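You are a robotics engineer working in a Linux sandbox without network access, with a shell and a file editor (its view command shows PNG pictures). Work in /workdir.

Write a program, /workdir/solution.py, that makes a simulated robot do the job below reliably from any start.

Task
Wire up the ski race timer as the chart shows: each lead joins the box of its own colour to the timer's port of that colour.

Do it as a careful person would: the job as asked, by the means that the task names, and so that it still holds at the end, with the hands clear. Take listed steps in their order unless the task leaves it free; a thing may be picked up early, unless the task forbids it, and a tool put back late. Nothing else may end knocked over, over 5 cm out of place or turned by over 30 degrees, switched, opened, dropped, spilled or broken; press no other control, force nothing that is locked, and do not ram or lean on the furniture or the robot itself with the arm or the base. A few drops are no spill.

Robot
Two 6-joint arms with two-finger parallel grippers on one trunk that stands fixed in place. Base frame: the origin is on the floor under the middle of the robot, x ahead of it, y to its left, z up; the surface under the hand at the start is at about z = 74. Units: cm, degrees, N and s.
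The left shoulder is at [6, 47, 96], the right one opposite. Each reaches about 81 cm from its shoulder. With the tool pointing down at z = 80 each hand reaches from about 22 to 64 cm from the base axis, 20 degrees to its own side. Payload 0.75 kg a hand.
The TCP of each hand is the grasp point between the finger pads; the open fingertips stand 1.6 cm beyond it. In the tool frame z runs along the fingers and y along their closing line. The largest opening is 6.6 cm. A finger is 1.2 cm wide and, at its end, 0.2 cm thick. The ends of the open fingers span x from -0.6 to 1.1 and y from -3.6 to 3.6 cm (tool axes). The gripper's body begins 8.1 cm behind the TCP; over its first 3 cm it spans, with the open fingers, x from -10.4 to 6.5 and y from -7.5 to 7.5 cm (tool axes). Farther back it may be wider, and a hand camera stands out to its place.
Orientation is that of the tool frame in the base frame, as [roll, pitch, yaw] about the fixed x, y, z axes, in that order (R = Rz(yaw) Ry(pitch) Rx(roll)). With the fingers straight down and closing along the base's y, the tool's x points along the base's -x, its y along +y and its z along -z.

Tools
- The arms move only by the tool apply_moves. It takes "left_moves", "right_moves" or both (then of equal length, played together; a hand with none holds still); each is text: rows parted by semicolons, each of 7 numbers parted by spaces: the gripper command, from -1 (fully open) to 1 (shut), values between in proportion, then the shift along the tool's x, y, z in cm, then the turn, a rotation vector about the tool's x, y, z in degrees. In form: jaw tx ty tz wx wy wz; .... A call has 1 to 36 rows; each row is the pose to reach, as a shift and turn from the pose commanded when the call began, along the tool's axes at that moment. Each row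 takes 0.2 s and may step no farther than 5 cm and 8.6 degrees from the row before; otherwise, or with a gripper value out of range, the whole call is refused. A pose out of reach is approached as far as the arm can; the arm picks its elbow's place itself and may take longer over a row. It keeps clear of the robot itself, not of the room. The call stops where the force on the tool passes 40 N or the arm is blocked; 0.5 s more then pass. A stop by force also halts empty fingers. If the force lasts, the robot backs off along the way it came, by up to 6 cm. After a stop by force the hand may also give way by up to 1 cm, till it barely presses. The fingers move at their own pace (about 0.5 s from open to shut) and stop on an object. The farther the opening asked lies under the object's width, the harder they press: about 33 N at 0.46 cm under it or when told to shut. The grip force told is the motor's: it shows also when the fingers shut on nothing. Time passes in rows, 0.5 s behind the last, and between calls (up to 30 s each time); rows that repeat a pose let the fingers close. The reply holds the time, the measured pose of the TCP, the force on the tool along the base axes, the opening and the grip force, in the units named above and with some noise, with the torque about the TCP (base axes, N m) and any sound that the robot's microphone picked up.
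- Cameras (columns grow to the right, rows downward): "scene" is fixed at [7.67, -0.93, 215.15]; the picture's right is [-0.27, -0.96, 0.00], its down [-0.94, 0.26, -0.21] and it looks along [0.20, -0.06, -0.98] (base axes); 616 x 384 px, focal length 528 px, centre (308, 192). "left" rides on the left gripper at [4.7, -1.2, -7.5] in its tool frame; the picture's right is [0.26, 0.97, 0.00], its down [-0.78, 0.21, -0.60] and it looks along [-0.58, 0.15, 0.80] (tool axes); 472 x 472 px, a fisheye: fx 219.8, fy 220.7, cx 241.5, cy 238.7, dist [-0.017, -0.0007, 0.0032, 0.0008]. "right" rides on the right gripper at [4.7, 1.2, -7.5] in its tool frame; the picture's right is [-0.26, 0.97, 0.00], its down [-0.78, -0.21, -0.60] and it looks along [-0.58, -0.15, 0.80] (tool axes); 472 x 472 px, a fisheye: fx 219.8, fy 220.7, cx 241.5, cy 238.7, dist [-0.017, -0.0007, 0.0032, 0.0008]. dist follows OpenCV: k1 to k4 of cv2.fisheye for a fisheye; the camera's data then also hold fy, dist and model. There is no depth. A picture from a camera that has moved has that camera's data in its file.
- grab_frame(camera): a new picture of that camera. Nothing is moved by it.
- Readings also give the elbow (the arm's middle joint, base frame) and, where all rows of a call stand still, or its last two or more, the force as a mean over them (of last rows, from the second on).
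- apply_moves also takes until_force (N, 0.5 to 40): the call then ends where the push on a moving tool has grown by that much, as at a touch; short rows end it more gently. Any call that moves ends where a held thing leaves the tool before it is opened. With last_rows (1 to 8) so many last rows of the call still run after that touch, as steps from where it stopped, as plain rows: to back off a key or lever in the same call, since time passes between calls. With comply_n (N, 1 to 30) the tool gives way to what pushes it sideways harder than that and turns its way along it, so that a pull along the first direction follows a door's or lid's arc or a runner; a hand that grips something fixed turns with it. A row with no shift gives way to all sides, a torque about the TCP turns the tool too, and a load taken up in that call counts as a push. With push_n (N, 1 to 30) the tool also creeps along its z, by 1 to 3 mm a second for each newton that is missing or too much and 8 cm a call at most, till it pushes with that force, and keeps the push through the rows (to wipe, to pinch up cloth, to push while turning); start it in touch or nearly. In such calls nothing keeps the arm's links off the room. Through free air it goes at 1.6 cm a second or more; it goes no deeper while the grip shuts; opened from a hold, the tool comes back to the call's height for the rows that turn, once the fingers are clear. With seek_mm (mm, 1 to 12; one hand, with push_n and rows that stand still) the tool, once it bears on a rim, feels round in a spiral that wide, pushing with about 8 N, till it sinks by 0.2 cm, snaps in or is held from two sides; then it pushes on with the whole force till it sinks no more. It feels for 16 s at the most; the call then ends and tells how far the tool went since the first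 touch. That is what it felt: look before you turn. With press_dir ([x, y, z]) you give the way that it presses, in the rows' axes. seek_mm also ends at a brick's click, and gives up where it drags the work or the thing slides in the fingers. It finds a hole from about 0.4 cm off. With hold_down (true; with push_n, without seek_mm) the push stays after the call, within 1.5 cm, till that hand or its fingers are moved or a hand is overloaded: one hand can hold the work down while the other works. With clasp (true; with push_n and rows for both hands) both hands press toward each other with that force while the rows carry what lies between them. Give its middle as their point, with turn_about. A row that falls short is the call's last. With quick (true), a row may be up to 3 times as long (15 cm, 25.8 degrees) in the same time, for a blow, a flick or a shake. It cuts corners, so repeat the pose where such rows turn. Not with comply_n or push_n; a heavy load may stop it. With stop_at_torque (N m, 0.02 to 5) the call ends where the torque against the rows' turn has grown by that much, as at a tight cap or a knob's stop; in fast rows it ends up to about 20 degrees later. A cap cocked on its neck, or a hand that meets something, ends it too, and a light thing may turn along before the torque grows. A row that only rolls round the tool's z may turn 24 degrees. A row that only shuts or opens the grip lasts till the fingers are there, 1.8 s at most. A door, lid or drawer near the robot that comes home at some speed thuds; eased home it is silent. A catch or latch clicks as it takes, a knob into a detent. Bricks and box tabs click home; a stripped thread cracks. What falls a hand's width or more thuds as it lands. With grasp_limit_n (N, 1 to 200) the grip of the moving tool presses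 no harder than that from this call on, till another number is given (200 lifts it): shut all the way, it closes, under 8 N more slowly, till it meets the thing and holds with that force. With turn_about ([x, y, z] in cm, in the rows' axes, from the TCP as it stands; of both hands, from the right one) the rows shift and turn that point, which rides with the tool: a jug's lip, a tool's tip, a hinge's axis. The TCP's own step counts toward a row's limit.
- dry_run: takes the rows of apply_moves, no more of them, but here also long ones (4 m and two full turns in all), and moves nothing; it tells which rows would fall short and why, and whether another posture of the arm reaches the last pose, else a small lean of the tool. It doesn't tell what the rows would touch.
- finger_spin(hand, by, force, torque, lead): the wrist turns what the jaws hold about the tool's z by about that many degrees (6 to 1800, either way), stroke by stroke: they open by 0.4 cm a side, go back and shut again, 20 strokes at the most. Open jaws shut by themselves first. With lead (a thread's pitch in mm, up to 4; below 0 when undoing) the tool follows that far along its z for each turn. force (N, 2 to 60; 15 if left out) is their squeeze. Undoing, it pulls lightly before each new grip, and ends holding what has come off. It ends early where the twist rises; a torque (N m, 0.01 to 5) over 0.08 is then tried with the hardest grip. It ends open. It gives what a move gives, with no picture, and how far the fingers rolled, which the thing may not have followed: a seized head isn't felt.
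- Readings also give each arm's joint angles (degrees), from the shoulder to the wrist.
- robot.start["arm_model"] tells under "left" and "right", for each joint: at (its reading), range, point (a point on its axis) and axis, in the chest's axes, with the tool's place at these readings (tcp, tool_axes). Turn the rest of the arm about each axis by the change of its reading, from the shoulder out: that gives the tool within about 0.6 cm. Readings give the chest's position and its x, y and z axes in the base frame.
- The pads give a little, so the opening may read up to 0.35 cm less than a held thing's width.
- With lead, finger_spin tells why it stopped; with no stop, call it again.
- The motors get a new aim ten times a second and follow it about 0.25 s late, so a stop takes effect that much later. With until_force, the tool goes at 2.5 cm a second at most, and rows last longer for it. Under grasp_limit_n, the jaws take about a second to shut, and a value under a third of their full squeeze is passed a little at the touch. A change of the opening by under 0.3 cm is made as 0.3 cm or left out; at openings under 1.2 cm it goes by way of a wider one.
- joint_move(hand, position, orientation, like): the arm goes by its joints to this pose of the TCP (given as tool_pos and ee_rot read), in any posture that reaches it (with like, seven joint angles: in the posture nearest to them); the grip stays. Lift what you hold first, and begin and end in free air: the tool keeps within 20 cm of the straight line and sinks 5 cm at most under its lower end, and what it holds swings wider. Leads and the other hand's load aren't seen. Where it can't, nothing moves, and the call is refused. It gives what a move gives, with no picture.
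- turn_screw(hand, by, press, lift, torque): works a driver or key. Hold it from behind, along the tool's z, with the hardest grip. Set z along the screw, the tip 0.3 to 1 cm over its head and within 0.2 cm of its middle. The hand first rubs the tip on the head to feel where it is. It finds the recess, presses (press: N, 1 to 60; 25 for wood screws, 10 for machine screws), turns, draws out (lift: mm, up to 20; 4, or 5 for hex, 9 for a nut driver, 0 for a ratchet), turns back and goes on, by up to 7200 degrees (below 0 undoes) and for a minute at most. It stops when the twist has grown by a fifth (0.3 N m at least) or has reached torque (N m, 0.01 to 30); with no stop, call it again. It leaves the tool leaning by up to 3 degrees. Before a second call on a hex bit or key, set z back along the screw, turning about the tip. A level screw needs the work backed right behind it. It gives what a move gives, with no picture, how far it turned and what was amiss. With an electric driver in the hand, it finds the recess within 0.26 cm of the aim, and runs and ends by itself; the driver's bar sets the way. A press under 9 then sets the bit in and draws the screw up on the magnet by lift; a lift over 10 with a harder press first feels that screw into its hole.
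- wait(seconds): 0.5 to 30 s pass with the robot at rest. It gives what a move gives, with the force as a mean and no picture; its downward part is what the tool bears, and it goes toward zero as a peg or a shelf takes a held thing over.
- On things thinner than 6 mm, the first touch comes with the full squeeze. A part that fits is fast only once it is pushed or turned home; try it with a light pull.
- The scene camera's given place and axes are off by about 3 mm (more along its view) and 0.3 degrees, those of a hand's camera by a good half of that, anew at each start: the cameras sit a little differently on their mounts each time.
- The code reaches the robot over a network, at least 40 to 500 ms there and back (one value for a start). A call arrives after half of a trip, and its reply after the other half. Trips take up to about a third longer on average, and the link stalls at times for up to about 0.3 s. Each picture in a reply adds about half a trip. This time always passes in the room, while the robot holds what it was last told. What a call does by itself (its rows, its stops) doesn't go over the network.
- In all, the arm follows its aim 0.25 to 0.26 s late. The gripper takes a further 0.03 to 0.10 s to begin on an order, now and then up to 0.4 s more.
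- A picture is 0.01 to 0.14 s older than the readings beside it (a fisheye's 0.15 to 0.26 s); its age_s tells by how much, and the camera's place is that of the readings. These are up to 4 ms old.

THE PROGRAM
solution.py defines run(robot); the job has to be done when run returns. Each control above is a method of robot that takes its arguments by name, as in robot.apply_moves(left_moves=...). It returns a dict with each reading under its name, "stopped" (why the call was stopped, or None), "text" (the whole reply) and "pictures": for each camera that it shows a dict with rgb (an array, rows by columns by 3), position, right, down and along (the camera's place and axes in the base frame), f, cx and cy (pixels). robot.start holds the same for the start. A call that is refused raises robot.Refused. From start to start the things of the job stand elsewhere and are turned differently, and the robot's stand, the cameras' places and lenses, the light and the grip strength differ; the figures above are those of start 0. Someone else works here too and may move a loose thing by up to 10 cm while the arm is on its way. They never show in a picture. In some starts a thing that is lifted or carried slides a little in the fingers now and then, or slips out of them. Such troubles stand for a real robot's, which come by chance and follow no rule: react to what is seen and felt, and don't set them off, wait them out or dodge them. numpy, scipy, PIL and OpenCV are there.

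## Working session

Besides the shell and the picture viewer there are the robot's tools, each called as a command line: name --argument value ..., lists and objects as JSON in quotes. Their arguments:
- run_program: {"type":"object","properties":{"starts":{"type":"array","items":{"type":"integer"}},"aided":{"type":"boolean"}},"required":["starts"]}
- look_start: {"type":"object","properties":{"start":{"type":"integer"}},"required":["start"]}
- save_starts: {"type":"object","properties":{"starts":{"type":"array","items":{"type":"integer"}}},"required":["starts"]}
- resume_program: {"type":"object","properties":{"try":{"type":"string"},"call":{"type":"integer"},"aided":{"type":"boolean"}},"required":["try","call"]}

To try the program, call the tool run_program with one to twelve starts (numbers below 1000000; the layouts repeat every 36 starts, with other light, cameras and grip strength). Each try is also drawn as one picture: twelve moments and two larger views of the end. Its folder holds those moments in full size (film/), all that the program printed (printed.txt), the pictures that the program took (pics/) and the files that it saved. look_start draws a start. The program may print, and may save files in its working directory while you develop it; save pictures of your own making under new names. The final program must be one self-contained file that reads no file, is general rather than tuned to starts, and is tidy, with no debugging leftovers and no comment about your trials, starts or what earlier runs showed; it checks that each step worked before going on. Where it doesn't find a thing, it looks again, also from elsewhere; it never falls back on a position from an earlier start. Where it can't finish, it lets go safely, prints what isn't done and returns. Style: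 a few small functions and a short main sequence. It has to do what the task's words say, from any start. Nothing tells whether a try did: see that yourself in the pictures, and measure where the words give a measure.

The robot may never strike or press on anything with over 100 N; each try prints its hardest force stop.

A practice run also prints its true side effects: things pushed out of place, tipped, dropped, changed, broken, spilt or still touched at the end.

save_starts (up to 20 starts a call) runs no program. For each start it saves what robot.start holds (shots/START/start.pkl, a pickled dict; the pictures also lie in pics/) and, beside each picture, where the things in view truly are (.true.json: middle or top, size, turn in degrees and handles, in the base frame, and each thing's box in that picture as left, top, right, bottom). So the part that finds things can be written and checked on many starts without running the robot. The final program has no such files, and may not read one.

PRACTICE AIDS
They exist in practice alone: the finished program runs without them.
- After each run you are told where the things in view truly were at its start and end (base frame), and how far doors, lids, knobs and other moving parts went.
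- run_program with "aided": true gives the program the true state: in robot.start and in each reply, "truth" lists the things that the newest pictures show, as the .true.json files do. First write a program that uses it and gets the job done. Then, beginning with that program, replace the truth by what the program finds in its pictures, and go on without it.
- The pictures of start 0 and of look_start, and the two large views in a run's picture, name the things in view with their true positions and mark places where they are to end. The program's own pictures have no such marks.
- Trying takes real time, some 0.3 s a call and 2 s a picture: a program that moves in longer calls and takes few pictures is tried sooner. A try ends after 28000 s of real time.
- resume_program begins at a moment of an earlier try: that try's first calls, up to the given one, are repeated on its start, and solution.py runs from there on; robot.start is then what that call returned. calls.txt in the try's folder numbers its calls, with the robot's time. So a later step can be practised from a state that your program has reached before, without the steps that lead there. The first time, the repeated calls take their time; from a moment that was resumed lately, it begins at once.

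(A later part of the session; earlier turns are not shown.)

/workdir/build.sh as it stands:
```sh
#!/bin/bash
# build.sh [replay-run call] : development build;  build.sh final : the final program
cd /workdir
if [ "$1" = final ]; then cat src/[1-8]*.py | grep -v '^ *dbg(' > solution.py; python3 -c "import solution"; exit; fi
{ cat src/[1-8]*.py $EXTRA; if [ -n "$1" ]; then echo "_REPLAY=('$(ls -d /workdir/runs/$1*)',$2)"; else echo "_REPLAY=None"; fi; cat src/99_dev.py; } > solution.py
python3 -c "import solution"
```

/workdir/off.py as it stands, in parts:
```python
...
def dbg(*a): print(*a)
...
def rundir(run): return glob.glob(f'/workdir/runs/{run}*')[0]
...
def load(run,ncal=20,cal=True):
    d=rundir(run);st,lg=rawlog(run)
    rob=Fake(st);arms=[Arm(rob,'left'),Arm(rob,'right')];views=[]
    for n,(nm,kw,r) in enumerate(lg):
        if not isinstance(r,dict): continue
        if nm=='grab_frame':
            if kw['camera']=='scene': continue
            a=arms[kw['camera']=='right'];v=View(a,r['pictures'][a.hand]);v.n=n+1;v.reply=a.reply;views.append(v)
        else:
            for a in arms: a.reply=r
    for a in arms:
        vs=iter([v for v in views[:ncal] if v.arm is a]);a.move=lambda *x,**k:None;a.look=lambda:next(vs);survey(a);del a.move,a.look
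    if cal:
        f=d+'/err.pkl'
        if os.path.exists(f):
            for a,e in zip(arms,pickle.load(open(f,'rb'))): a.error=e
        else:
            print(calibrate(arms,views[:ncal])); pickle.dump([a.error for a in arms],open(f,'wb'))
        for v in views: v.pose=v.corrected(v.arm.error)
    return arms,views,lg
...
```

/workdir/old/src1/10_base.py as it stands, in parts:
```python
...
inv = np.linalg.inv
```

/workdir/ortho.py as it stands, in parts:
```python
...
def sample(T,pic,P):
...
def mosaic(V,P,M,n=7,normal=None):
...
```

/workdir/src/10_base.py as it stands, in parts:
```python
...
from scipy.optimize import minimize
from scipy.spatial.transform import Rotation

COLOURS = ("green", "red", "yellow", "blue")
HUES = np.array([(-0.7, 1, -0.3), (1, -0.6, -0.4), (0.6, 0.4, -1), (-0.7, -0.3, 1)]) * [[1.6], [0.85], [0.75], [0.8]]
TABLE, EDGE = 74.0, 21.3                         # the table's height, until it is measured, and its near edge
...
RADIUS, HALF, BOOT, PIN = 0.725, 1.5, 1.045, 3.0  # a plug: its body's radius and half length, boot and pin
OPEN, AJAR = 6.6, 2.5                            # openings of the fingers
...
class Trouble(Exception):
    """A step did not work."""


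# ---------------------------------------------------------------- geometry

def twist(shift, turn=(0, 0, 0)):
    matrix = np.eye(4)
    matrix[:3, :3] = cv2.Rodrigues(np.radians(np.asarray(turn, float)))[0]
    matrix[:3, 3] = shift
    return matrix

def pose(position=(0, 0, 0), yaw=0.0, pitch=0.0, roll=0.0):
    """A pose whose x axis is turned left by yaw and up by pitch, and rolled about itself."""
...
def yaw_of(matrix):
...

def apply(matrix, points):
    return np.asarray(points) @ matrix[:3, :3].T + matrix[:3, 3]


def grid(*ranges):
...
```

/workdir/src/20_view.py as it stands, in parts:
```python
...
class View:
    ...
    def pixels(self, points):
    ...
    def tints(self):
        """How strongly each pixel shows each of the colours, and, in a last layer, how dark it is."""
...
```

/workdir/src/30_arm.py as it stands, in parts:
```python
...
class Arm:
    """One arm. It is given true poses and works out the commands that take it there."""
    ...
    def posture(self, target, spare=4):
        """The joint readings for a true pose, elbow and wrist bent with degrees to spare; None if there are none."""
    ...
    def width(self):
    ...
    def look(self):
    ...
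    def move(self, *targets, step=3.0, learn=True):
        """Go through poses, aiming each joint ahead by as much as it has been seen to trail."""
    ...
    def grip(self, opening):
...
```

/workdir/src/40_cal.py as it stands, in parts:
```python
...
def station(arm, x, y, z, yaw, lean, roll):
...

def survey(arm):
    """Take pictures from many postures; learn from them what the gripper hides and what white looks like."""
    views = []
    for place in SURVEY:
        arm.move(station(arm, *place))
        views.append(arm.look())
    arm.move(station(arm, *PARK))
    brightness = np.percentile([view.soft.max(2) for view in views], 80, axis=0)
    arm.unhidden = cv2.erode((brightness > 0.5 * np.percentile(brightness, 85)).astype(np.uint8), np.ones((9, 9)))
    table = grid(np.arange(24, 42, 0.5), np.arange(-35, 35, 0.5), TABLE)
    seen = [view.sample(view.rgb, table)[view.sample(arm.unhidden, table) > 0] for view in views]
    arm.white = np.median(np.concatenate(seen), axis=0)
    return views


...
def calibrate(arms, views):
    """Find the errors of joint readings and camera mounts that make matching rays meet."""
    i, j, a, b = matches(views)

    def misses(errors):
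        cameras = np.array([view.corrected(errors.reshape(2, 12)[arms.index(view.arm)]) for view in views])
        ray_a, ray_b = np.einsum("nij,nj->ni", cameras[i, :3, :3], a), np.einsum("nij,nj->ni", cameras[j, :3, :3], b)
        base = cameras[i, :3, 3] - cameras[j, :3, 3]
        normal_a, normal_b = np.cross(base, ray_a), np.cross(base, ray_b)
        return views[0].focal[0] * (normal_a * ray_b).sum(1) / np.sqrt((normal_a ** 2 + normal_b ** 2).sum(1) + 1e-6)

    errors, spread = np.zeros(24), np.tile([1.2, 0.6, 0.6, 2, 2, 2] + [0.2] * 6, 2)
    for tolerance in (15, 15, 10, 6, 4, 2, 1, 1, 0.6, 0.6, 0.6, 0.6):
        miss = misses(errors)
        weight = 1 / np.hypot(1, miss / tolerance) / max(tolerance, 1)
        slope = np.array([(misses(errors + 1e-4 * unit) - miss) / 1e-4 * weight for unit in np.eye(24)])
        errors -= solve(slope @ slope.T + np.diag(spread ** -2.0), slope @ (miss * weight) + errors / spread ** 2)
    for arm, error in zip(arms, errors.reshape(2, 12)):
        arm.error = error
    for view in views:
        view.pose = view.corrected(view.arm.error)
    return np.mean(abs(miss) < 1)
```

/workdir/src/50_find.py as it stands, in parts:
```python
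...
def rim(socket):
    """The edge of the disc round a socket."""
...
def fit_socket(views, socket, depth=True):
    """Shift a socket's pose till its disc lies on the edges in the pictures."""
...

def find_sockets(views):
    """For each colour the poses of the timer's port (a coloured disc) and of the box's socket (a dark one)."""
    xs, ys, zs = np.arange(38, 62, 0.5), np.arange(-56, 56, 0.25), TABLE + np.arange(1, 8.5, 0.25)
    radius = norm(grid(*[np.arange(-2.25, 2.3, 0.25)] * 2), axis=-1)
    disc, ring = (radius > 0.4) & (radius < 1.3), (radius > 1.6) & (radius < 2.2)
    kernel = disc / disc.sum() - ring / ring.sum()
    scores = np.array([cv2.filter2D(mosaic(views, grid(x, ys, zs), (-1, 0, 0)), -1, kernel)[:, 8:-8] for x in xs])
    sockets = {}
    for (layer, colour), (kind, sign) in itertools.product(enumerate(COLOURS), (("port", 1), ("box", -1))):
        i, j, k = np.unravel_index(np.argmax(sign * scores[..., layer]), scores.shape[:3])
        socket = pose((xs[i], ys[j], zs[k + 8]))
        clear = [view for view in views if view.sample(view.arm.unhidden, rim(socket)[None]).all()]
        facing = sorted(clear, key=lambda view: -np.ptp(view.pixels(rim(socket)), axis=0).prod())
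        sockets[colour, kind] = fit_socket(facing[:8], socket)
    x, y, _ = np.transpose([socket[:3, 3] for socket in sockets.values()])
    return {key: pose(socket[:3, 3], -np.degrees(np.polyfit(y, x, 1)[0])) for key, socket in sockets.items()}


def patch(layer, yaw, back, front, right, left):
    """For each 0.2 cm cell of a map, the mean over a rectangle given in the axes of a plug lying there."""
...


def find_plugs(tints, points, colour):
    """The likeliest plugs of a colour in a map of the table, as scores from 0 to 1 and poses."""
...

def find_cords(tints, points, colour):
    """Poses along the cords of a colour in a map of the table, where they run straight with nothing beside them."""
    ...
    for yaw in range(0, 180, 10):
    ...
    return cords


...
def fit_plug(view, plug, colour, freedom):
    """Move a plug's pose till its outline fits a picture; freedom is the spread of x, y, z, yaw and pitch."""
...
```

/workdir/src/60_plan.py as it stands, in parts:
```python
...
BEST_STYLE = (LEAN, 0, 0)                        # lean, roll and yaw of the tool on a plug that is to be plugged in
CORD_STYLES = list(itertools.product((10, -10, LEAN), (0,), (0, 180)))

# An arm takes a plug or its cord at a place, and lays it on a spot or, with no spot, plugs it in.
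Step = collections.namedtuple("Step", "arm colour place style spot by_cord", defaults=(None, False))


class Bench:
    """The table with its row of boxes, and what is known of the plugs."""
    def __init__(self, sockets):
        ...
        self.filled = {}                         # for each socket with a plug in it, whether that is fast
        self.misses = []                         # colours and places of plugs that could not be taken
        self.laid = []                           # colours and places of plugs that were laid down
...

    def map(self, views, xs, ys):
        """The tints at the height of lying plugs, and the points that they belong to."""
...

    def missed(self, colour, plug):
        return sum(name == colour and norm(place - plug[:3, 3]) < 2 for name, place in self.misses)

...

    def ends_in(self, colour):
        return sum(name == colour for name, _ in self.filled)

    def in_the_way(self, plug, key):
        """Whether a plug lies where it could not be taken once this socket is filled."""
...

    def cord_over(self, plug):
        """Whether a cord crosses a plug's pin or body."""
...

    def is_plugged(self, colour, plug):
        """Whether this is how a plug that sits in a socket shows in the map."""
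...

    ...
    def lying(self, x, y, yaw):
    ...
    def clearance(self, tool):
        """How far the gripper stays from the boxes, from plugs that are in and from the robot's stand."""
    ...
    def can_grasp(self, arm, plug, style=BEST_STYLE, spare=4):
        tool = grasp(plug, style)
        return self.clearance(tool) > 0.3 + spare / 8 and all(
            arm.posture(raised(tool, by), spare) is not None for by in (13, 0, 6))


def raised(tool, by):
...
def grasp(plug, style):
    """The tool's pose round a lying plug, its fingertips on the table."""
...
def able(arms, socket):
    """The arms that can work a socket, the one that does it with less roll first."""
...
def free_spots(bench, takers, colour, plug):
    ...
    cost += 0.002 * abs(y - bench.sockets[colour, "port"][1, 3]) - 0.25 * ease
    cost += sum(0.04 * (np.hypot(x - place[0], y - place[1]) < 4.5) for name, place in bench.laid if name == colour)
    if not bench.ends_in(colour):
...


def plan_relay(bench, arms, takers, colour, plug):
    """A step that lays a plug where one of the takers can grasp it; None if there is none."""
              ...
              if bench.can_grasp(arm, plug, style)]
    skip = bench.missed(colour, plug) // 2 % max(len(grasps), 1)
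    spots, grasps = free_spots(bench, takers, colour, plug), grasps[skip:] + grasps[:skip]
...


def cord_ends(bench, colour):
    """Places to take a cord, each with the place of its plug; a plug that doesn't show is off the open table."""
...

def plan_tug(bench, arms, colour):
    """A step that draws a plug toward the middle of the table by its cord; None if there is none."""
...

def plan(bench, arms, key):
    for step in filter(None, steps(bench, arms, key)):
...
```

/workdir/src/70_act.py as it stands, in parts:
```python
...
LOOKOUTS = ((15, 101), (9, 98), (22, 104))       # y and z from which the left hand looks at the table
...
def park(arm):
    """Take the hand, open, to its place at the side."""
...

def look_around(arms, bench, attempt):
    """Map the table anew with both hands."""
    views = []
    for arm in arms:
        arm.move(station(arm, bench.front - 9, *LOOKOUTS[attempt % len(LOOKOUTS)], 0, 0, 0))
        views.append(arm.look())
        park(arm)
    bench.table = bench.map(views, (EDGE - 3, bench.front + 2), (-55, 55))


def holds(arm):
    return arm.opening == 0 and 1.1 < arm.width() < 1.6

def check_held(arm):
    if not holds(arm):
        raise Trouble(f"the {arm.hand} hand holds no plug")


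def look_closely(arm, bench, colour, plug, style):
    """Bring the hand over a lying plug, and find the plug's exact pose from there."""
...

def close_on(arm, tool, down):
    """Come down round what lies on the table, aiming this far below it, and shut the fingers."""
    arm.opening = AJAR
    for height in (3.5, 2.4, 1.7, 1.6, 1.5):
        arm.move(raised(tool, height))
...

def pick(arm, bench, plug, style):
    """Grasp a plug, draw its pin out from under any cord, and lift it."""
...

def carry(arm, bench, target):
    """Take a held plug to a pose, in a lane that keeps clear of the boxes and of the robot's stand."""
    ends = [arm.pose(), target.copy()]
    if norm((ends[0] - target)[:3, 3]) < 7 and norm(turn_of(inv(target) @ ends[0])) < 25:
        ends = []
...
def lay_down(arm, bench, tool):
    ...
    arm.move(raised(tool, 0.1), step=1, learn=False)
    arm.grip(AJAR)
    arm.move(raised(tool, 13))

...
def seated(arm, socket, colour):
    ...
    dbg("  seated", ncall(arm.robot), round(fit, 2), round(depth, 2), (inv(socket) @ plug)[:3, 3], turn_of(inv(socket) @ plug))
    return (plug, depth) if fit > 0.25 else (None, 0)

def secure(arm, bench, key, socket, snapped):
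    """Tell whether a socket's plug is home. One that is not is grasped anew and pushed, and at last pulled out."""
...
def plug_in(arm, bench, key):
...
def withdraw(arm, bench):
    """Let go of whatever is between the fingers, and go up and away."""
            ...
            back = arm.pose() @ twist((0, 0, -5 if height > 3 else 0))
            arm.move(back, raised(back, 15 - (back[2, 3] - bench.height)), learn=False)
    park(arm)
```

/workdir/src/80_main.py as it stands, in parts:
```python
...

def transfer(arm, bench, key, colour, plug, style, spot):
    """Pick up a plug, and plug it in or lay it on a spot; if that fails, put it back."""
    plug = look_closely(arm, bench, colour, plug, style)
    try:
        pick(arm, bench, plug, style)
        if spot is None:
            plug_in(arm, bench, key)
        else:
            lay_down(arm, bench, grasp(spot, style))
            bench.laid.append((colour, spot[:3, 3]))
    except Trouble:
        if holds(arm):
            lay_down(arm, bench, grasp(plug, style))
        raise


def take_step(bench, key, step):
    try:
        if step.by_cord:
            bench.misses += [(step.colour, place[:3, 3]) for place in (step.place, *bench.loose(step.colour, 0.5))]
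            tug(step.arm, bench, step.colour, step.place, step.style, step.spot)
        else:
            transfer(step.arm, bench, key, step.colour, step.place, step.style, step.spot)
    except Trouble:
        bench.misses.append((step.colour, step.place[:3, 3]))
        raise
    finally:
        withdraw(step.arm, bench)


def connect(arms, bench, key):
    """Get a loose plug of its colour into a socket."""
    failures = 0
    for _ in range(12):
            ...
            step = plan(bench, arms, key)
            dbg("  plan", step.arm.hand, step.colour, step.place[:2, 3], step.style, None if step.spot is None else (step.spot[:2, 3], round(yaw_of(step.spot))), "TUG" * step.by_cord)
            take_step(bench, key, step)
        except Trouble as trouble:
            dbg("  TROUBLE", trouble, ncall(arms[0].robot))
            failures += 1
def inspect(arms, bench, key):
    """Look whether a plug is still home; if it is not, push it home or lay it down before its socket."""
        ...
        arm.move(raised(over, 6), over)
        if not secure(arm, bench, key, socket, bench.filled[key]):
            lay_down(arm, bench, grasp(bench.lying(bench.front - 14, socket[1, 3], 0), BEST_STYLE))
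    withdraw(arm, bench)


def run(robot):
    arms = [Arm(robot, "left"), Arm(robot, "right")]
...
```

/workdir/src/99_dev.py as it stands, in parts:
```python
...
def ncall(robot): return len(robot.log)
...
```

View /workdir/v/a.png

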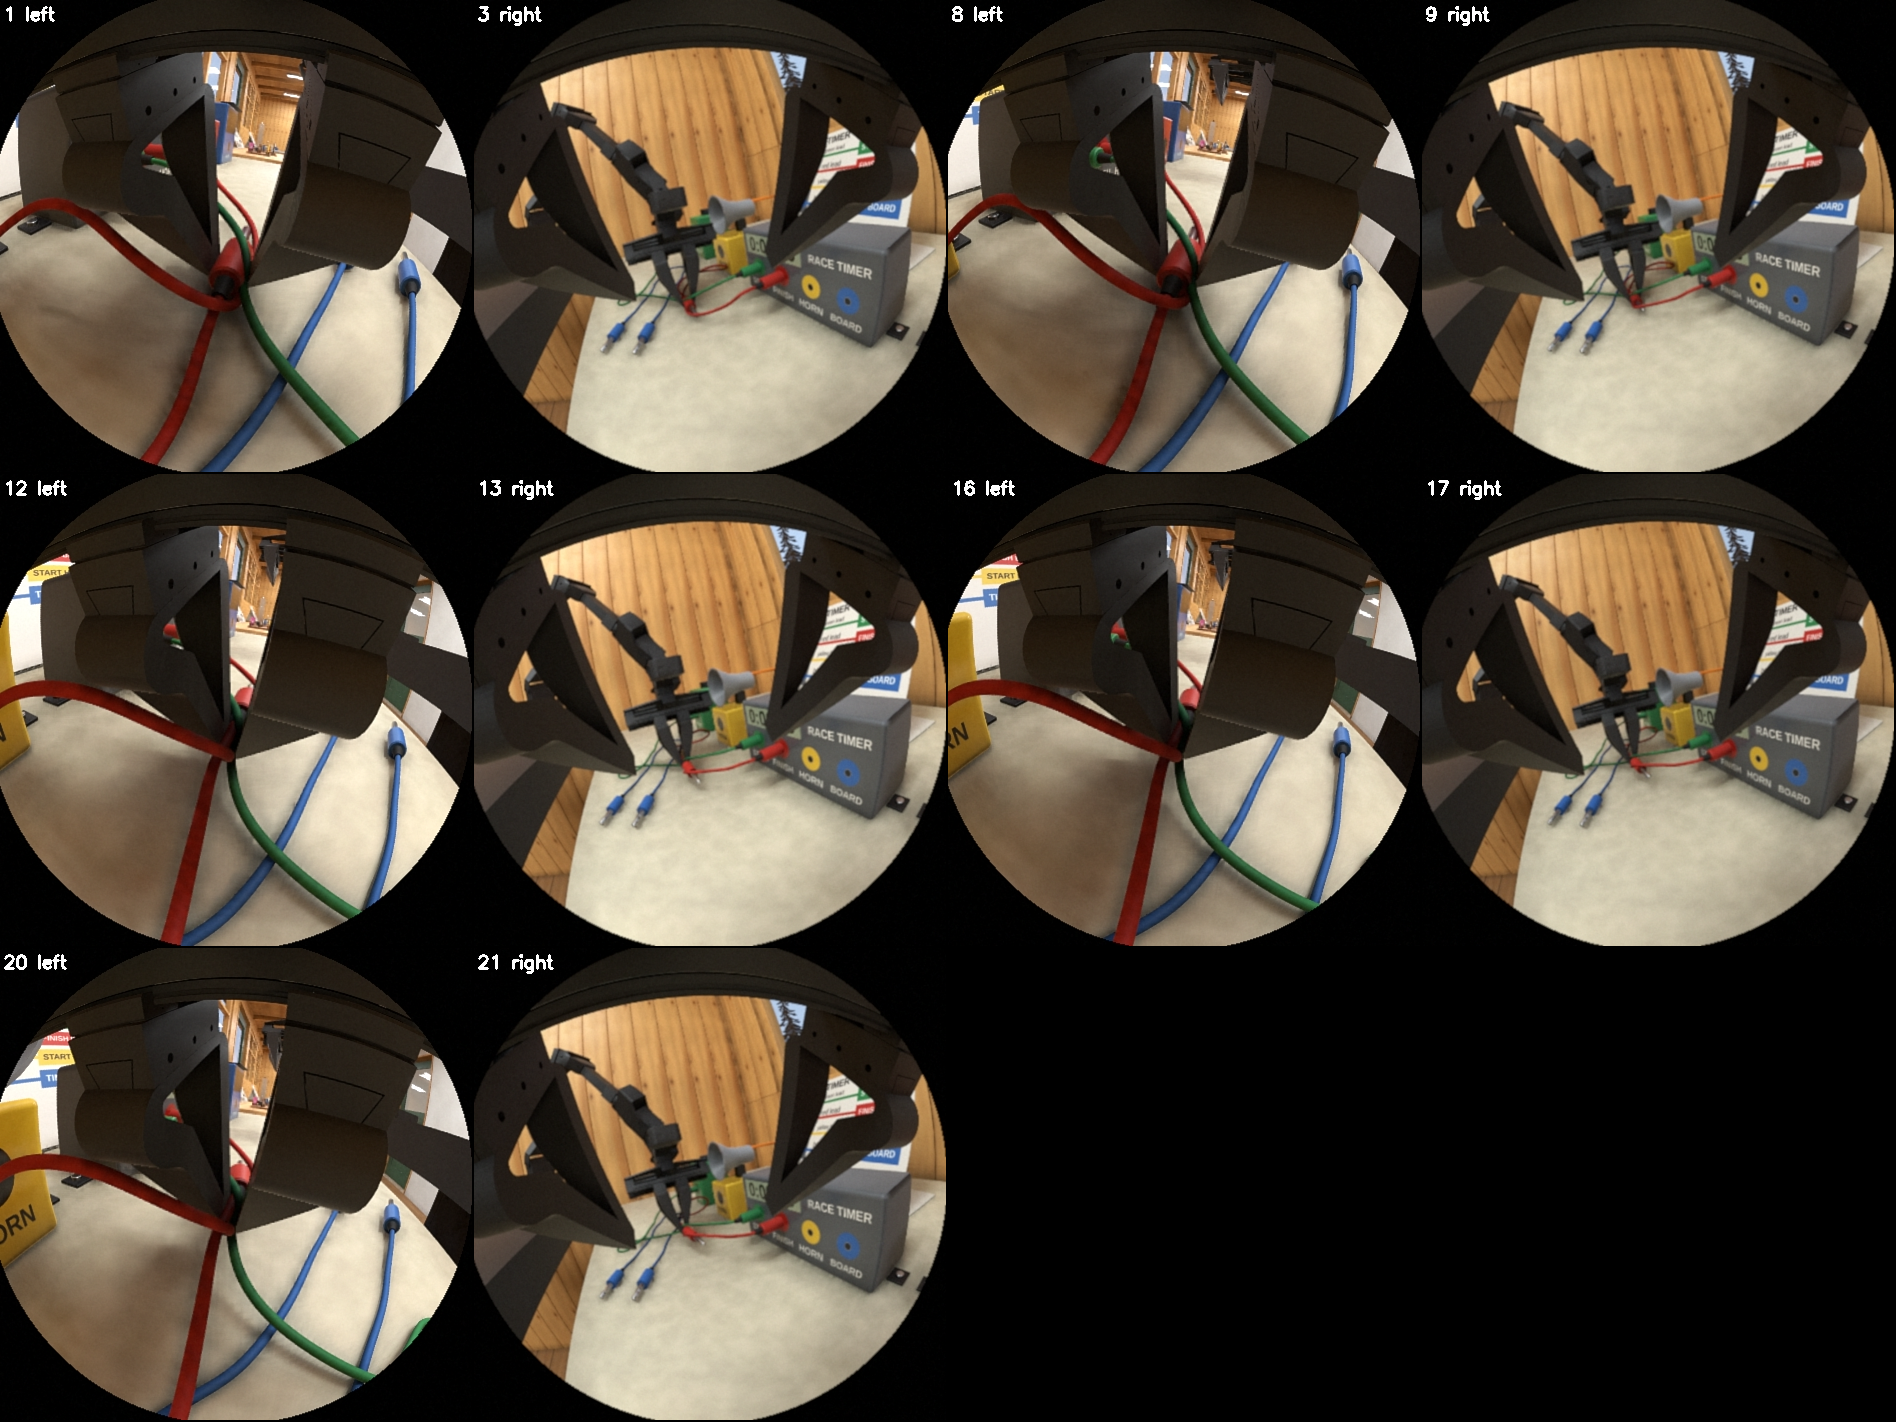

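```bash
cd /workdir; rm -rf old/src5; cp -r src old/src5; python3 - <<'E'
def sub(f,a,b):
    s=open(f).read(); assert s.count(a)==1,(f,a,s.count(a)); open(f,'w').write(s.replace(a,b))
def cut(f,a,b,new):
    s=open(f).read(); i=s.index(a); j=s.index(b,i) if b else len(s); open(f,'w').write(s[:i]+new+s[j:])
B,F,P,A,M='src/10_base.py','src/50_find.py','src/60_plan.py','src/70_act.py','src/80_main.py'
sub(B,'''    """A step did not work."""
''','''    """A step did not work."""


class Absent(Trouble):
    """A thing is not where it was seen."""


class Covered(Trouble):
    """A cord lies across a plug."""
''')
sub(B,'from scipy.spatial.transform import Rotation\n','from scipy.spatial.transform import Rotation\nfrom scipy.stats import siegelslopes\n')
cut(F,'def find_sockets(','def patch(','''def facing(views, socket):
    """The views that show a socket's disc largest."""
    clear = [view for view in views if view.sample(view.arm.unhidden, rim(socket)[None]).all()]
    return sorted(clear, key=lambda view: -np.ptp(view.pixels(rim(socket)), axis=0).prod())[:8]


def find_sockets(views):
    """For each colour the poses of the timer's port (a coloured disc) and of the box's socket (a dark one)."""
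    xs, ys, zs = np.arange(38, 62, 0.5), np.arange(-56, 56, 0.25), TABLE + np.arange(1, 8.5, 0.25)
    radius = norm(grid(*[np.arange(-2.25, 2.3, 0.25)] * 2), axis=-1)
    disc, ring = (radius > 0.4) & (radius < 1.3), (radius > 1.6) & (radius < 2.2)
    kernel = disc / disc.sum() - ring / ring.sum()
    scores = np.array([cv2.filter2D(mosaic(views, grid(x, ys, zs), (-1, 0, 0)), -1, kernel)[:, 8:-8] for x in xs])
    sockets = {}
    for (layer, colour), (kind, sign) in itertools.product(enumerate(COLOURS), (("port", 1), ("box", -1))):
        i, j, k = np.unravel_index(np.argmax(sign * scores[..., layer]), scores.shape[:3])
        socket = pose((xs[i], ys[j], zs[k + 8]))
        sockets[colour, kind] = fit_socket(facing(views, socket), socket)
    return lined_up(views, sockets)


def lined_up(views, sockets):
    """The sockets, turned to face out of their row; one that is found a little off the row is fitted again in it."""
    xs, ys, zs = np.transpose([socket[:3, 3] for socket in sockets.values()])
    slope, offset = siegelslopes(xs, ys)
    for key, x, y, z in zip(sockets, xs, ys, zs):
        in_row = pose((offset + slope * y, y, np.median(zs)), -np.degrees(slope))
        sockets[key], off = pose((x, y, z), yaw_of(in_row)), norm(in_row[:3, 3] - (x, y, z))
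        if off > 3:
            raise Trouble(f"the socket of the {key[0]} {key[1]} is not found")
        if off > 0.35:
            sockets[key] = fit_socket(facing(views, in_row), in_row, depth=False)
    return sockets


''')
sub(F,'''def find_cords(''','''def beside(tints, points, plug, back, front):
    """How clearly a map shows a cord close beside a plug, between two places along the plug."""
    along, aside, _ = np.moveaxis(apply(inv(plug), points), 2, 0)
    return tints[(along > back) & (along < front) & (abs(abs(aside) - 1.25) < 0.2), :-1].max(initial=0)


def find_cords(''')
cut(P,'    def cord_over(','    def is_plugged(','')
sub(P,'''# An arm takes a plug or its cord at a place, and lays it on a spot or, with no spot, plugs it in.
Step = collections.namedtuple("Step", "arm colour place style spot by_cord", defaults=(None, False))
''','''# An arm takes a plug and lays it on a spot or, with no spot, plugs it in. Given a cord, it takes the lead there instead.
Step = collections.namedtuple("Step", "arm colour plug style spot cord", defaults=(None, None))
''')
sub(P,'''# colours and places of plugs that could not be taken''','''# colour, place and kind of trouble of what could not be taken''')
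cut(P,'    def missed(','    def ends_in(','''    def map_round(self, view, place):
        x, y, _ = place[:3, 3]
        return self.map([view], (x - 8, x + 8), (y - 8, y + 8))

    def missed(self, colour, place):
        """The kinds of trouble that were met at a place."""
        return [kind for name, where, kind in self.misses if name == colour and distance(where, place) < 2]

    def just_laid(self, colour, plug):
        return any(name == colour and distance(where, plug) < 4 for name, where in self.laid[-1:])

    def loose(self, colour, least, near=None):
        """The plugs of a colour that lie on the table, or on the strip of it that leads to a socket."""
        strip = slice(None) if near is None else abs(self.table[1][0, :, 1] - self.sockets[near][1, 3]) < 11
        found = find_plugs(*[layers[:, strip] for layers in self.table], colour)
        found = [(score - 0.2 * self.missed(colour, plug).count(Absent), plug) for score, plug in found]
        found = [(score, plug) for score, plug in found if score > least and not self.is_plugged(colour, plug)]
        found = sorted(found, key=lambda item: -item[0])[:2 - self.ends_in(colour)]
        return [plug for score, plug in found if score > min(found[0][0] - 0.3, 0.45)]

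''')
sub(P,'''        return self.clearance(tool) > 0.3 + spare / 8 and all(
            arm.posture(raised(tool, by), spare) is not None for by in (13, 0, 6))
''','''        return (all(self.clearance(raised(tool, by)) > 0.3 + spare / 8 for by in (0, 2, 4))
                and all(arm.posture(raised(tool, by), spare) is not None for by in (13, 0, 7)))
''')
sub(B,'''def apply(matrix''','''def distance(one, other):
    return norm((one - other)[:3, 3])


def apply(matrix''')
sub(P,"np.hypot(x - place[0], y - place[1]) < 4.5) for name, place in","np.hypot(x - where[0, 3], y - where[1, 3]) < 4.5) for name, where in")
sub(P,"skip = bench.missed(colour, plug) // 2","skip = len(bench.missed(colour, plug)) // 2")
cut(P,'def cord_ends(','def plan(bench','''def plan_tug(bench, arms, colour, plug):
    """A step that draws a plug, or the end of its cord that shows, to the open table by the cord; None if there is none."""
    middle = ((EDGE + bench.front) / 2, bench.sockets[colour, "port"][1, 3], 0)
    cords = [cord for cord in bench.cords(colour) if EDGE + 2 < cord[0, 3] < bench.front - 3 and 3.5 < distance(cord, plug) < 18]
    for cord in sorted(cords, key=lambda cord: distance(cord, plug) + 3 * len(bench.missed(colour, cord))):
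        away = (cord - plug)[:3, 3] / distance(cord, plug)
        shifts = sorted((8 * pose(yaw=yaw)[:3, 0] for yaw in range(0, 360, 30)),
                        key=lambda shift: abs(plug[:3, 3] + shift - middle) @ (0.7, 0.2, 0) - 0.8 * shift @ away)
        spots = [twist(shift) @ cord for shift in shifts[:3] if cord[0, 3] + shift[0] > EDGE + 2]
        if plug[0, 3] < EDGE:
            spots = [bench.lying(bench.front - 13, cord[1, 3] + turn / 6, yaw_of(cord) + turn) for turn in (60, -60, 30, -30)]
        for spot, style, arm in itertools.product(spots, CORD_STYLES, arms):
            if bench.can_grasp(arm, cord, style) and bench.can_grasp(arm, spot, style):
                return Step(arm, colour, plug, style, spot, cord)
    return None


def steps(bench, arms, key):
    """Steps toward filling a socket, the best first.

    Of two loose plugs the one nearer to the table's edge goes first, as its pull swings the other away from there.
    """
    for colour in COLOURS:
        for plug in bench.loose(colour, 0.6, key) if colour != key[0] else ():
            if bench.in_the_way(plug, key) and len(bench.missed(colour, plug)) < 3:
                yield plan_relay(bench, arms, arms, colour, plug)
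    colour, takers = key[0], able(arms, bench.sockets[key])
    plugs = sorted(bench.loose(colour, 0.3), key=lambda plug: (
        len(bench.missed(colour, plug)) // 4, not bench.just_laid(colour, plug), not bench.in_the_way(plug, key), plug[0, 3]))
    for plug in plugs:
        missed = bench.missed(colour, plug)
        if missed[-1:] == [Covered] or len(missed) in (3, 5):
            yield plan_tug(bench, arms, colour, plug)
        for arm in takers:
            if len(missed) < 2 and bench.can_grasp(arm, plug):
                yield Step(arm, colour, plug, BEST_STYLE)
        yield plan_relay(bench, arms, takers, colour, plug)
    for plug in sorted(plugs + bench.strays(colour), key=lambda plug: len(bench.missed(colour, plug)) // 2):
        yield plan_tug(bench, arms, colour, plug)


''')
sub(P,'''    def ends_in(self''','''    def cords(self, colour):
        """Poses along a lead's cord, but for the stretch that hangs from a socket."""
        sockets = [self.sockets[key][1, 3] for key in self.filled if key[0] == colour]
        return [cord for cord in find_cords(*self.table, colour)
                if cord[0, 3] < self.front - 12 or all(abs(cord[1, 3] - y) > 4.5 for y in sockets)]

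    def strays(self, colour):
        """Places where a cord goes out of sight: in between the boxes or over the table's edge."""
        cords = [cord[:2, 3] for cord in self.cords(colour) if abs(cord[0, 0]) > 0.5]
        return ([self.lying(self.front, y, 0) for x, y in cords if x > self.front - 3]
                + [self.lying(EDGE - 1, y, 180) for x, y in cords if x < EDGE + 3])

    def ends_in(self''')

cut(A,'def look_around(','def holds(','''def look_around(arms, bench, attempt):
    """Map the table anew with both hands; a deep table takes two pictures from each."""
    views = []
    for arm in arms:
        for x in np.linspace(bench.front - 9, 38, 1 + (bench.front > 50.5)):
            arm.move(station(arm, x, *LOOKOUTS[attempt % len(LOOKOUTS)], 0, 0, 0))
            views.append(arm.look())
        park(arm)
    bench.table = bench.map(views, (EDGE - 3, bench.front + 2), (-55, 55))


''')
sub(A,'''        raise Trouble(f"the {arm.hand} hand holds no plug")''','''        raise Absent(f"the {arm.hand} hand holds no plug")''')
cut(A,'def look_closely(','def close_on(','''def look_down(arm, bench, place, style):
    """Bring the hand over a place on the table, and return its view with a map made from it."""
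    arm.move(raised(grasp(place, style), 13), raised(grasp(place, style), 7))
    view = arm.look()
    return view, bench.map_round(view, place)


def look_closely(arm, bench, colour, plug, style):
    """A lying plug's exact pose as seen from over it, and a map of the table round it."""
    for _ in range(3):
        (view, near), expected = look_down(arm, bench, plug, style), plug
        score, plug = max(find_plugs(*near, colour), key=lambda found: min(found[0], 0.7) - 0.04 * distance(found[1], expected))
        plug, fit = fit_plug(view, plug @ pose(yaw=style[2]), colour, np.array([0.3, 0.2, 0.1, 4, 2]))
        dbg("  close look", ncall(arm.robot), round(score, 2), round(fit, 2), expected[:3, 3], plug[:3, 3], round(yaw_of(expected)), round(yaw_of(plug)), "pitch", np.degrees(plug[2, 0]).round(1))
        plug = bench.lying(*plug[:2, 3], yaw_of(plug) + style[2])
        if score < 0.35 or fit < 0.25:
            break
        if not bench.can_grasp(arm, plug, style, spare=0):
            raise Trouble(f"the {colour} plug cannot be grasped as it lies")
        if distance(plug, expected) < 2 and abs(yaw_of(inv(expected) @ plug)) < 25:
            return plug, near
        arm.move(raised(arm.pose(), 6))
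    raise Absent(f"the {colour} plug is not where it was seen")


''')
sub(A,'''    arm.opening = AJAR
    for height in (3.5, 2.4, 1.7, 1.6, 1.5):''','''    arm.grip(AJAR)
    for height in (3.5, 2.4, 1.7, 1.6, 1.5):''')
cut(A,'def pick(','def carry(','''def pick(arm, bench, plug, style, near, wary):
    """Grasp a plug, draw its pin out from under any cord, and lift it; if wary, not with a cord in the fingers."""
    dbg("   beside", round(beside(*near, plug, -1.2, 1.2), 2), round(beside(*near, plug, 1.2, HALF + PIN), 2), wary)
    if wary and beside(*near, plug, -1.2, 1.2) > 0.4:
        raise Covered("a cord lies across the plug")
    close_on(arm, grasp(plug, style), 0.15)
    check_held(arm)
    if wary and arm.width() > 2 * RADIUS - 0.03:
        raise Covered("a cord is caught with the plug")
    back, way = plug @ pose((-PIN - 1, 0, 0)), [raised(grasp(plug, style), 7)]
    if beside(*near, plug, 1.2, HALF + PIN) > 0.4 and bench.can_grasp(arm, back, style, spare=1):
        dbg("   backing out")
        way = [raised(grasp(plug, style), 0.8), raised(grasp(back, style), 1.2), raised(grasp(back, style), 7)]
    try:
        arm.move(*way, step=1.2, learn=False)
    except Trouble as trouble:
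        raise Covered("the plug is held down") from trouble
    check_held(arm)


def tug(arm, bench, colour, plug, style, spot, cord):
    """Take a lead by its cord and drag that to a spot; a plug that hangs over the table's edge is hoisted first."""
    seen = [inv(cord) @ found for found in find_cords(*look_down(arm, bench, cord, style)[1], colour)]
    seen = [found[:3, 3] for found in seen if abs(found[0, 0]) > 0.8 and norm(found[:3, 3]) < 2.5]
    if not seen:
        raise Absent(f"the {colour} cord is not where it was seen")
    tool, end = grasp(cord @ twist(min(seen, key=norm)), style), grasp(spot, style)
    dbg("  tug", ncall(arm.robot), cord[:2, 3], min(seen, key=norm))
    close_on(arm, tool, 0.4)
    way = [raised(tool, 2), raised(end, 2.5), raised(end, 0.7)]
    if plug[0, 3] < EDGE:
        room = bench.front - tool[0, 3]
        way.insert(1, twist((max(room - 12, 0), 0, room - 2)) @ tool)
    arm.move(*way, step=1.2, learn=False)
    bench.laid.append((colour, twist((spot - cord)[:3, 3]) @ plug))


''')
sub(A,"    return (plug, depth) if fit > 0.25 else (None, 0)","    return (plug, depth) if fit > 0.25 and depth < PIN + 0.8 else (None, 0)")
sub(A,"    if norm((ends[0] - target)[:3, 3]) < 7 and","    if distance(ends[0], target) < 7 and")
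cut(M,'def transfer(','def connect(','''def transfer(arm, bench, key, colour, plug, style, spot):
    """Pick up a plug, and plug it in or lay it on a spot; if that fails, put it back."""
    wary = Covered not in bench.missed(colour, plug)
    plug, near = look_closely(arm, bench, colour, plug, style)
    try:
        pick(arm, bench, plug, style, near, wary)
        if spot is None:
            plug_in(arm, bench, key)
        else:
            lay_down(arm, bench, grasp(spot, style))
            bench.laid.append((colour, spot))
    except Trouble:
        if holds(arm) and arm.pose()[2, 3] > bench.height + 2.5:
            lay_down(arm, bench, grasp(plug, style))
        raise


def take_step(bench, key, arm, colour, plug, style, spot, cord):
    try:
        if cord is None:
            transfer(arm, bench, key, colour, plug, style, spot)
        else:
            bench.misses += [(colour, cord, Trouble), (colour, plug, Trouble)]
            tug(arm, bench, colour, plug, style, spot, cord)
    except Trouble as trouble:
        if cord is None:
            bench.misses.append((colour, plug, type(trouble)))
        raise
    finally:
        withdraw(arm, bench)


''')
s=open(M).read()
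i=s.index('            dbg("  plan"'); j=s.index('        except Trouble as trouble:\n            dbg')
s=s[:i]+'''            dbg("  plan", step.arm.hand, step.colour, step.plug[:2, 3], step.style, None if step.spot is None else (step.spot[:2, 3], round(yaw_of(step.spot))), "" if step.cord is None else ("TUG", step.cord[:2, 3]))
            take_step(bench, key, *step)
'''+s[j:]
open(M,'w').write(s)
cut(M,'def run(robot)',None,'''def explore(arms):
    """Calibrate the arms and find the sockets, looking again if that does not work."""
    for attempt in range(3):
        try:
            for arm in arms:
                park(arm)
            views = survey(arms[0], attempt) + survey(arms[1], attempt)
            calibrate(arms, views)
            return Bench(find_sockets(views))
        except Trouble as trouble:
            print(f"Looking again, as {trouble}.")
    return None


def run(robot):
    arms, keys = [Arm(robot, "left"), Arm(robot, "right")], list(itertools.product(COLOURS, ("port", "box")))
    bench, undone = explore(arms), keys
    dbg("cal", arms[0].error, arms[1].error, "height", bench.height, {k: s[:3, 3].round(2).tolist() for k, s in bench.sockets.items()})
    for _ in range(3):
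        if bench and undone:
            for key in undone:
                connect(arms, bench, key)
            for key in list(bench.filled):
                inspect(arms, bench, key)
            undone = [key for key in keys if not bench.filled.get(key)]
    print("Not plugged in: " + ", ".join(map(" ".join, undone)) if undone else "All four leads are plugged in.")
''')
sub(M,'''        if not secure(arm, bench, key, socket, bench.filled[key]):
            lay_down(arm, bench, grasp(bench.lying(bench.front - 14, socket[1, 3], 0), BEST_STYLE))
    withdraw(arm, bench)''','''        if not secure(arm, bench, key, socket, bench.filled[key]):
            lay_down(arm, bench, grasp(bench.lying(bench.front - 14, socket[1, 3], 0), BEST_STYLE))
    withdraw(arm, bench)''')
C='src/40_cal.py'
sub(C,'''def survey(arm):''','''def survey(arm, attempt):''')
sub(C,'''        arm.move(station(arm, *place))
''','''        arm.move(twist((-attempt, 0, 1.5 * attempt)) @ station(arm, *place))
''')
sub(C,'''    for arm, error in zip(arms, errors.reshape(2, 12)):''','''    dbg("quality", np.mean(abs(miss) < 1))
    if np.mean(abs(miss) < 1) < 0.25:
        raise Trouble("the pictures do not agree with each other")
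    for arm, error in zip(arms, errors.reshape(2, 12)):''')
sub(C,'''    return np.mean(abs(miss) < 1)
''','')
sub(A,'''            arm.move(back, raised(back, 15 - (back[2, 3] - bench.height)), learn=False)
    park(arm)''','''            arm.move(back, raised(back, 15 - (back[2, 3] - bench.height)), learn=False)
    with contextlib.suppress(Trouble):
        park(arm)''')
sub('off.py','survey(a)','survey(a,0)')
E
./build.sh; cat > w11.py <<'E'
from off import *
for run in ('026_start6','026_start8'):
    arms,views,lg=load(run)
    bench=Bench(find_sockets(views[:20]))
    print({k[0][0]+k[1][0]: s[:3, 3].round(2).tolist() for k, s in bench.sockets.items()}, yaw_of(bench.row))
    bench.table=bench.map(views[20:22],(EDGE-3,bench.front+2),(-55,55))
    show=lambda s: None if s is None else (s.arm.hand, s.colour, s.plug[:2, 3].round(1).tolist(), s.style, None if s.spot is None else (s.spot[:2, 3].round(1).tolist(), round(yaw_of(s.spot))), None if s.cord is None else s.cord[:2,3])
    print(show(plan(bench,arms,('green','port'))))
    for c in COLOURS:
        print(c,[show(plan_tug(bench,arms,c,p)) for p in bench.loose(c,.3)[:1]+bench.strays(c)])
    import re
    for l in open(rundir(run)+'/dbg.txt'):
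        if 'close look' in l:
            n=int(l.split()[2]);v=[v for v in views if v.n==n][0];x=re.findall(r'\[([^\]]*)\]',l)[1].split();p=bench.lying(float(x[0]),float(x[1]),float(l.split()[-3]))
            near=bench.map_round(v,p);print(n,beside(*near,p,-1.2,1.2),beside(*near,p,1.2,4.5))
E
python3 w11.py
```

```text
quality 0.5440210249671484
None
{'gp': [48.28, 12.8, 78.96], 'gb': [48.17, 41.03, 79.12], 'rp': [48.23, 7.57, 78.98], 'rb': [48.29, -15.96, 78.94], 'yp': [48.25, 2.4, 78.97], 'yb': [48.33, 26.53, 78.92], 'bp': [48.23, -2.75, 79.01], 'bb': [48.42, -32.0, 78.8]} 0.11597808462541169
('right', 'green', [35.3, -10.0], (30, 0, 0), ([32.3, 12.0], 105), None)
green [('right', 'green', [35.3, -10.0], (10, 0, 0), ([36.7, -22.2], 110), array([ 36.7, -14.2])), ('right', 'green', [48.2, -35.2], (30, 0, 180), ([33.0, -21.6], 110), array([ 39.9, -25.6]))]
red [('left', 'red', [42.3, 3.6], (10, 0, 0), ([31.2, 10.0], 60), array([38.1,  6. ])), None, ('left', 'red', [48.2, 11.0], (-10, 0, 180), ([32.1, 10.0], 70), array([40.1, 10. ])), ('left', 'red', [48.2, 12.6], (-10, 0, 180), ([33.2, 6.0], 70), array([40.1, 10. ])), None]
yellow [('right', 'yellow', [25.1, 1.2], (10, 0, 0), ([37.7, 0.2], 70), array([29.7,  0.2])), ('right', 'yellow', [20.3, -26.6], (10, 0, 180), ([35.2, -7.2], 140), array([ 26.5, -17.2]))]
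blue [('left', 'blue', [24.3, 19.8], (30, 0, 180), ([32.6, 27.8], 70), array([25.7, 23.8]))]
128 0.0 1.0
150 0.0053473287 0.0
quality 0.5920120572720422
None
{'gp': [49.02, 7.62, 78.2], 'gb': [49.2, 35.86, 78.24], 'rp': [48.99, 2.39, 78.12], 'rb': [48.84, -21.28, 78.07], 'yp': [48.93, -2.83, 78.14], 'yb': [49.24, 21.38, 78.12], 'bp': [48.9, -8.03, 78.12], 'bb': [48.7, -37.37, 78.12]} -0.40332886633275983
('right', 'green', [38.1, -5.8], (10, 0, 0), ([36.3, -6.0], 105), None)
green [('right', 'green', [38.1, -5.8], (10, 0, 180), ([40.5, -17.0], 120), array([40.5, -9. ])), None]
red [('left', 'red', [43.9, 18.6], (-10, 0, 0), ([31.3, 16.4], 120), array([39.3, 16.4]))]
yellow [('right', 'yellow', [24.7, -2.0], (10, 0, 0), ([37.1, -4.0], 70), array([29.1, -4. ]))]
blue [('left', 'blue', [30.1, 9.2], (10, 0, 180), ([38.1, 2.3], 90), array([34.1,  9.2]))]
128 0.047287494 0.0516353
149 0.035150558 0.04096529
173 0.08136182 0.08322562
294 0.6053197 0.6355949
```

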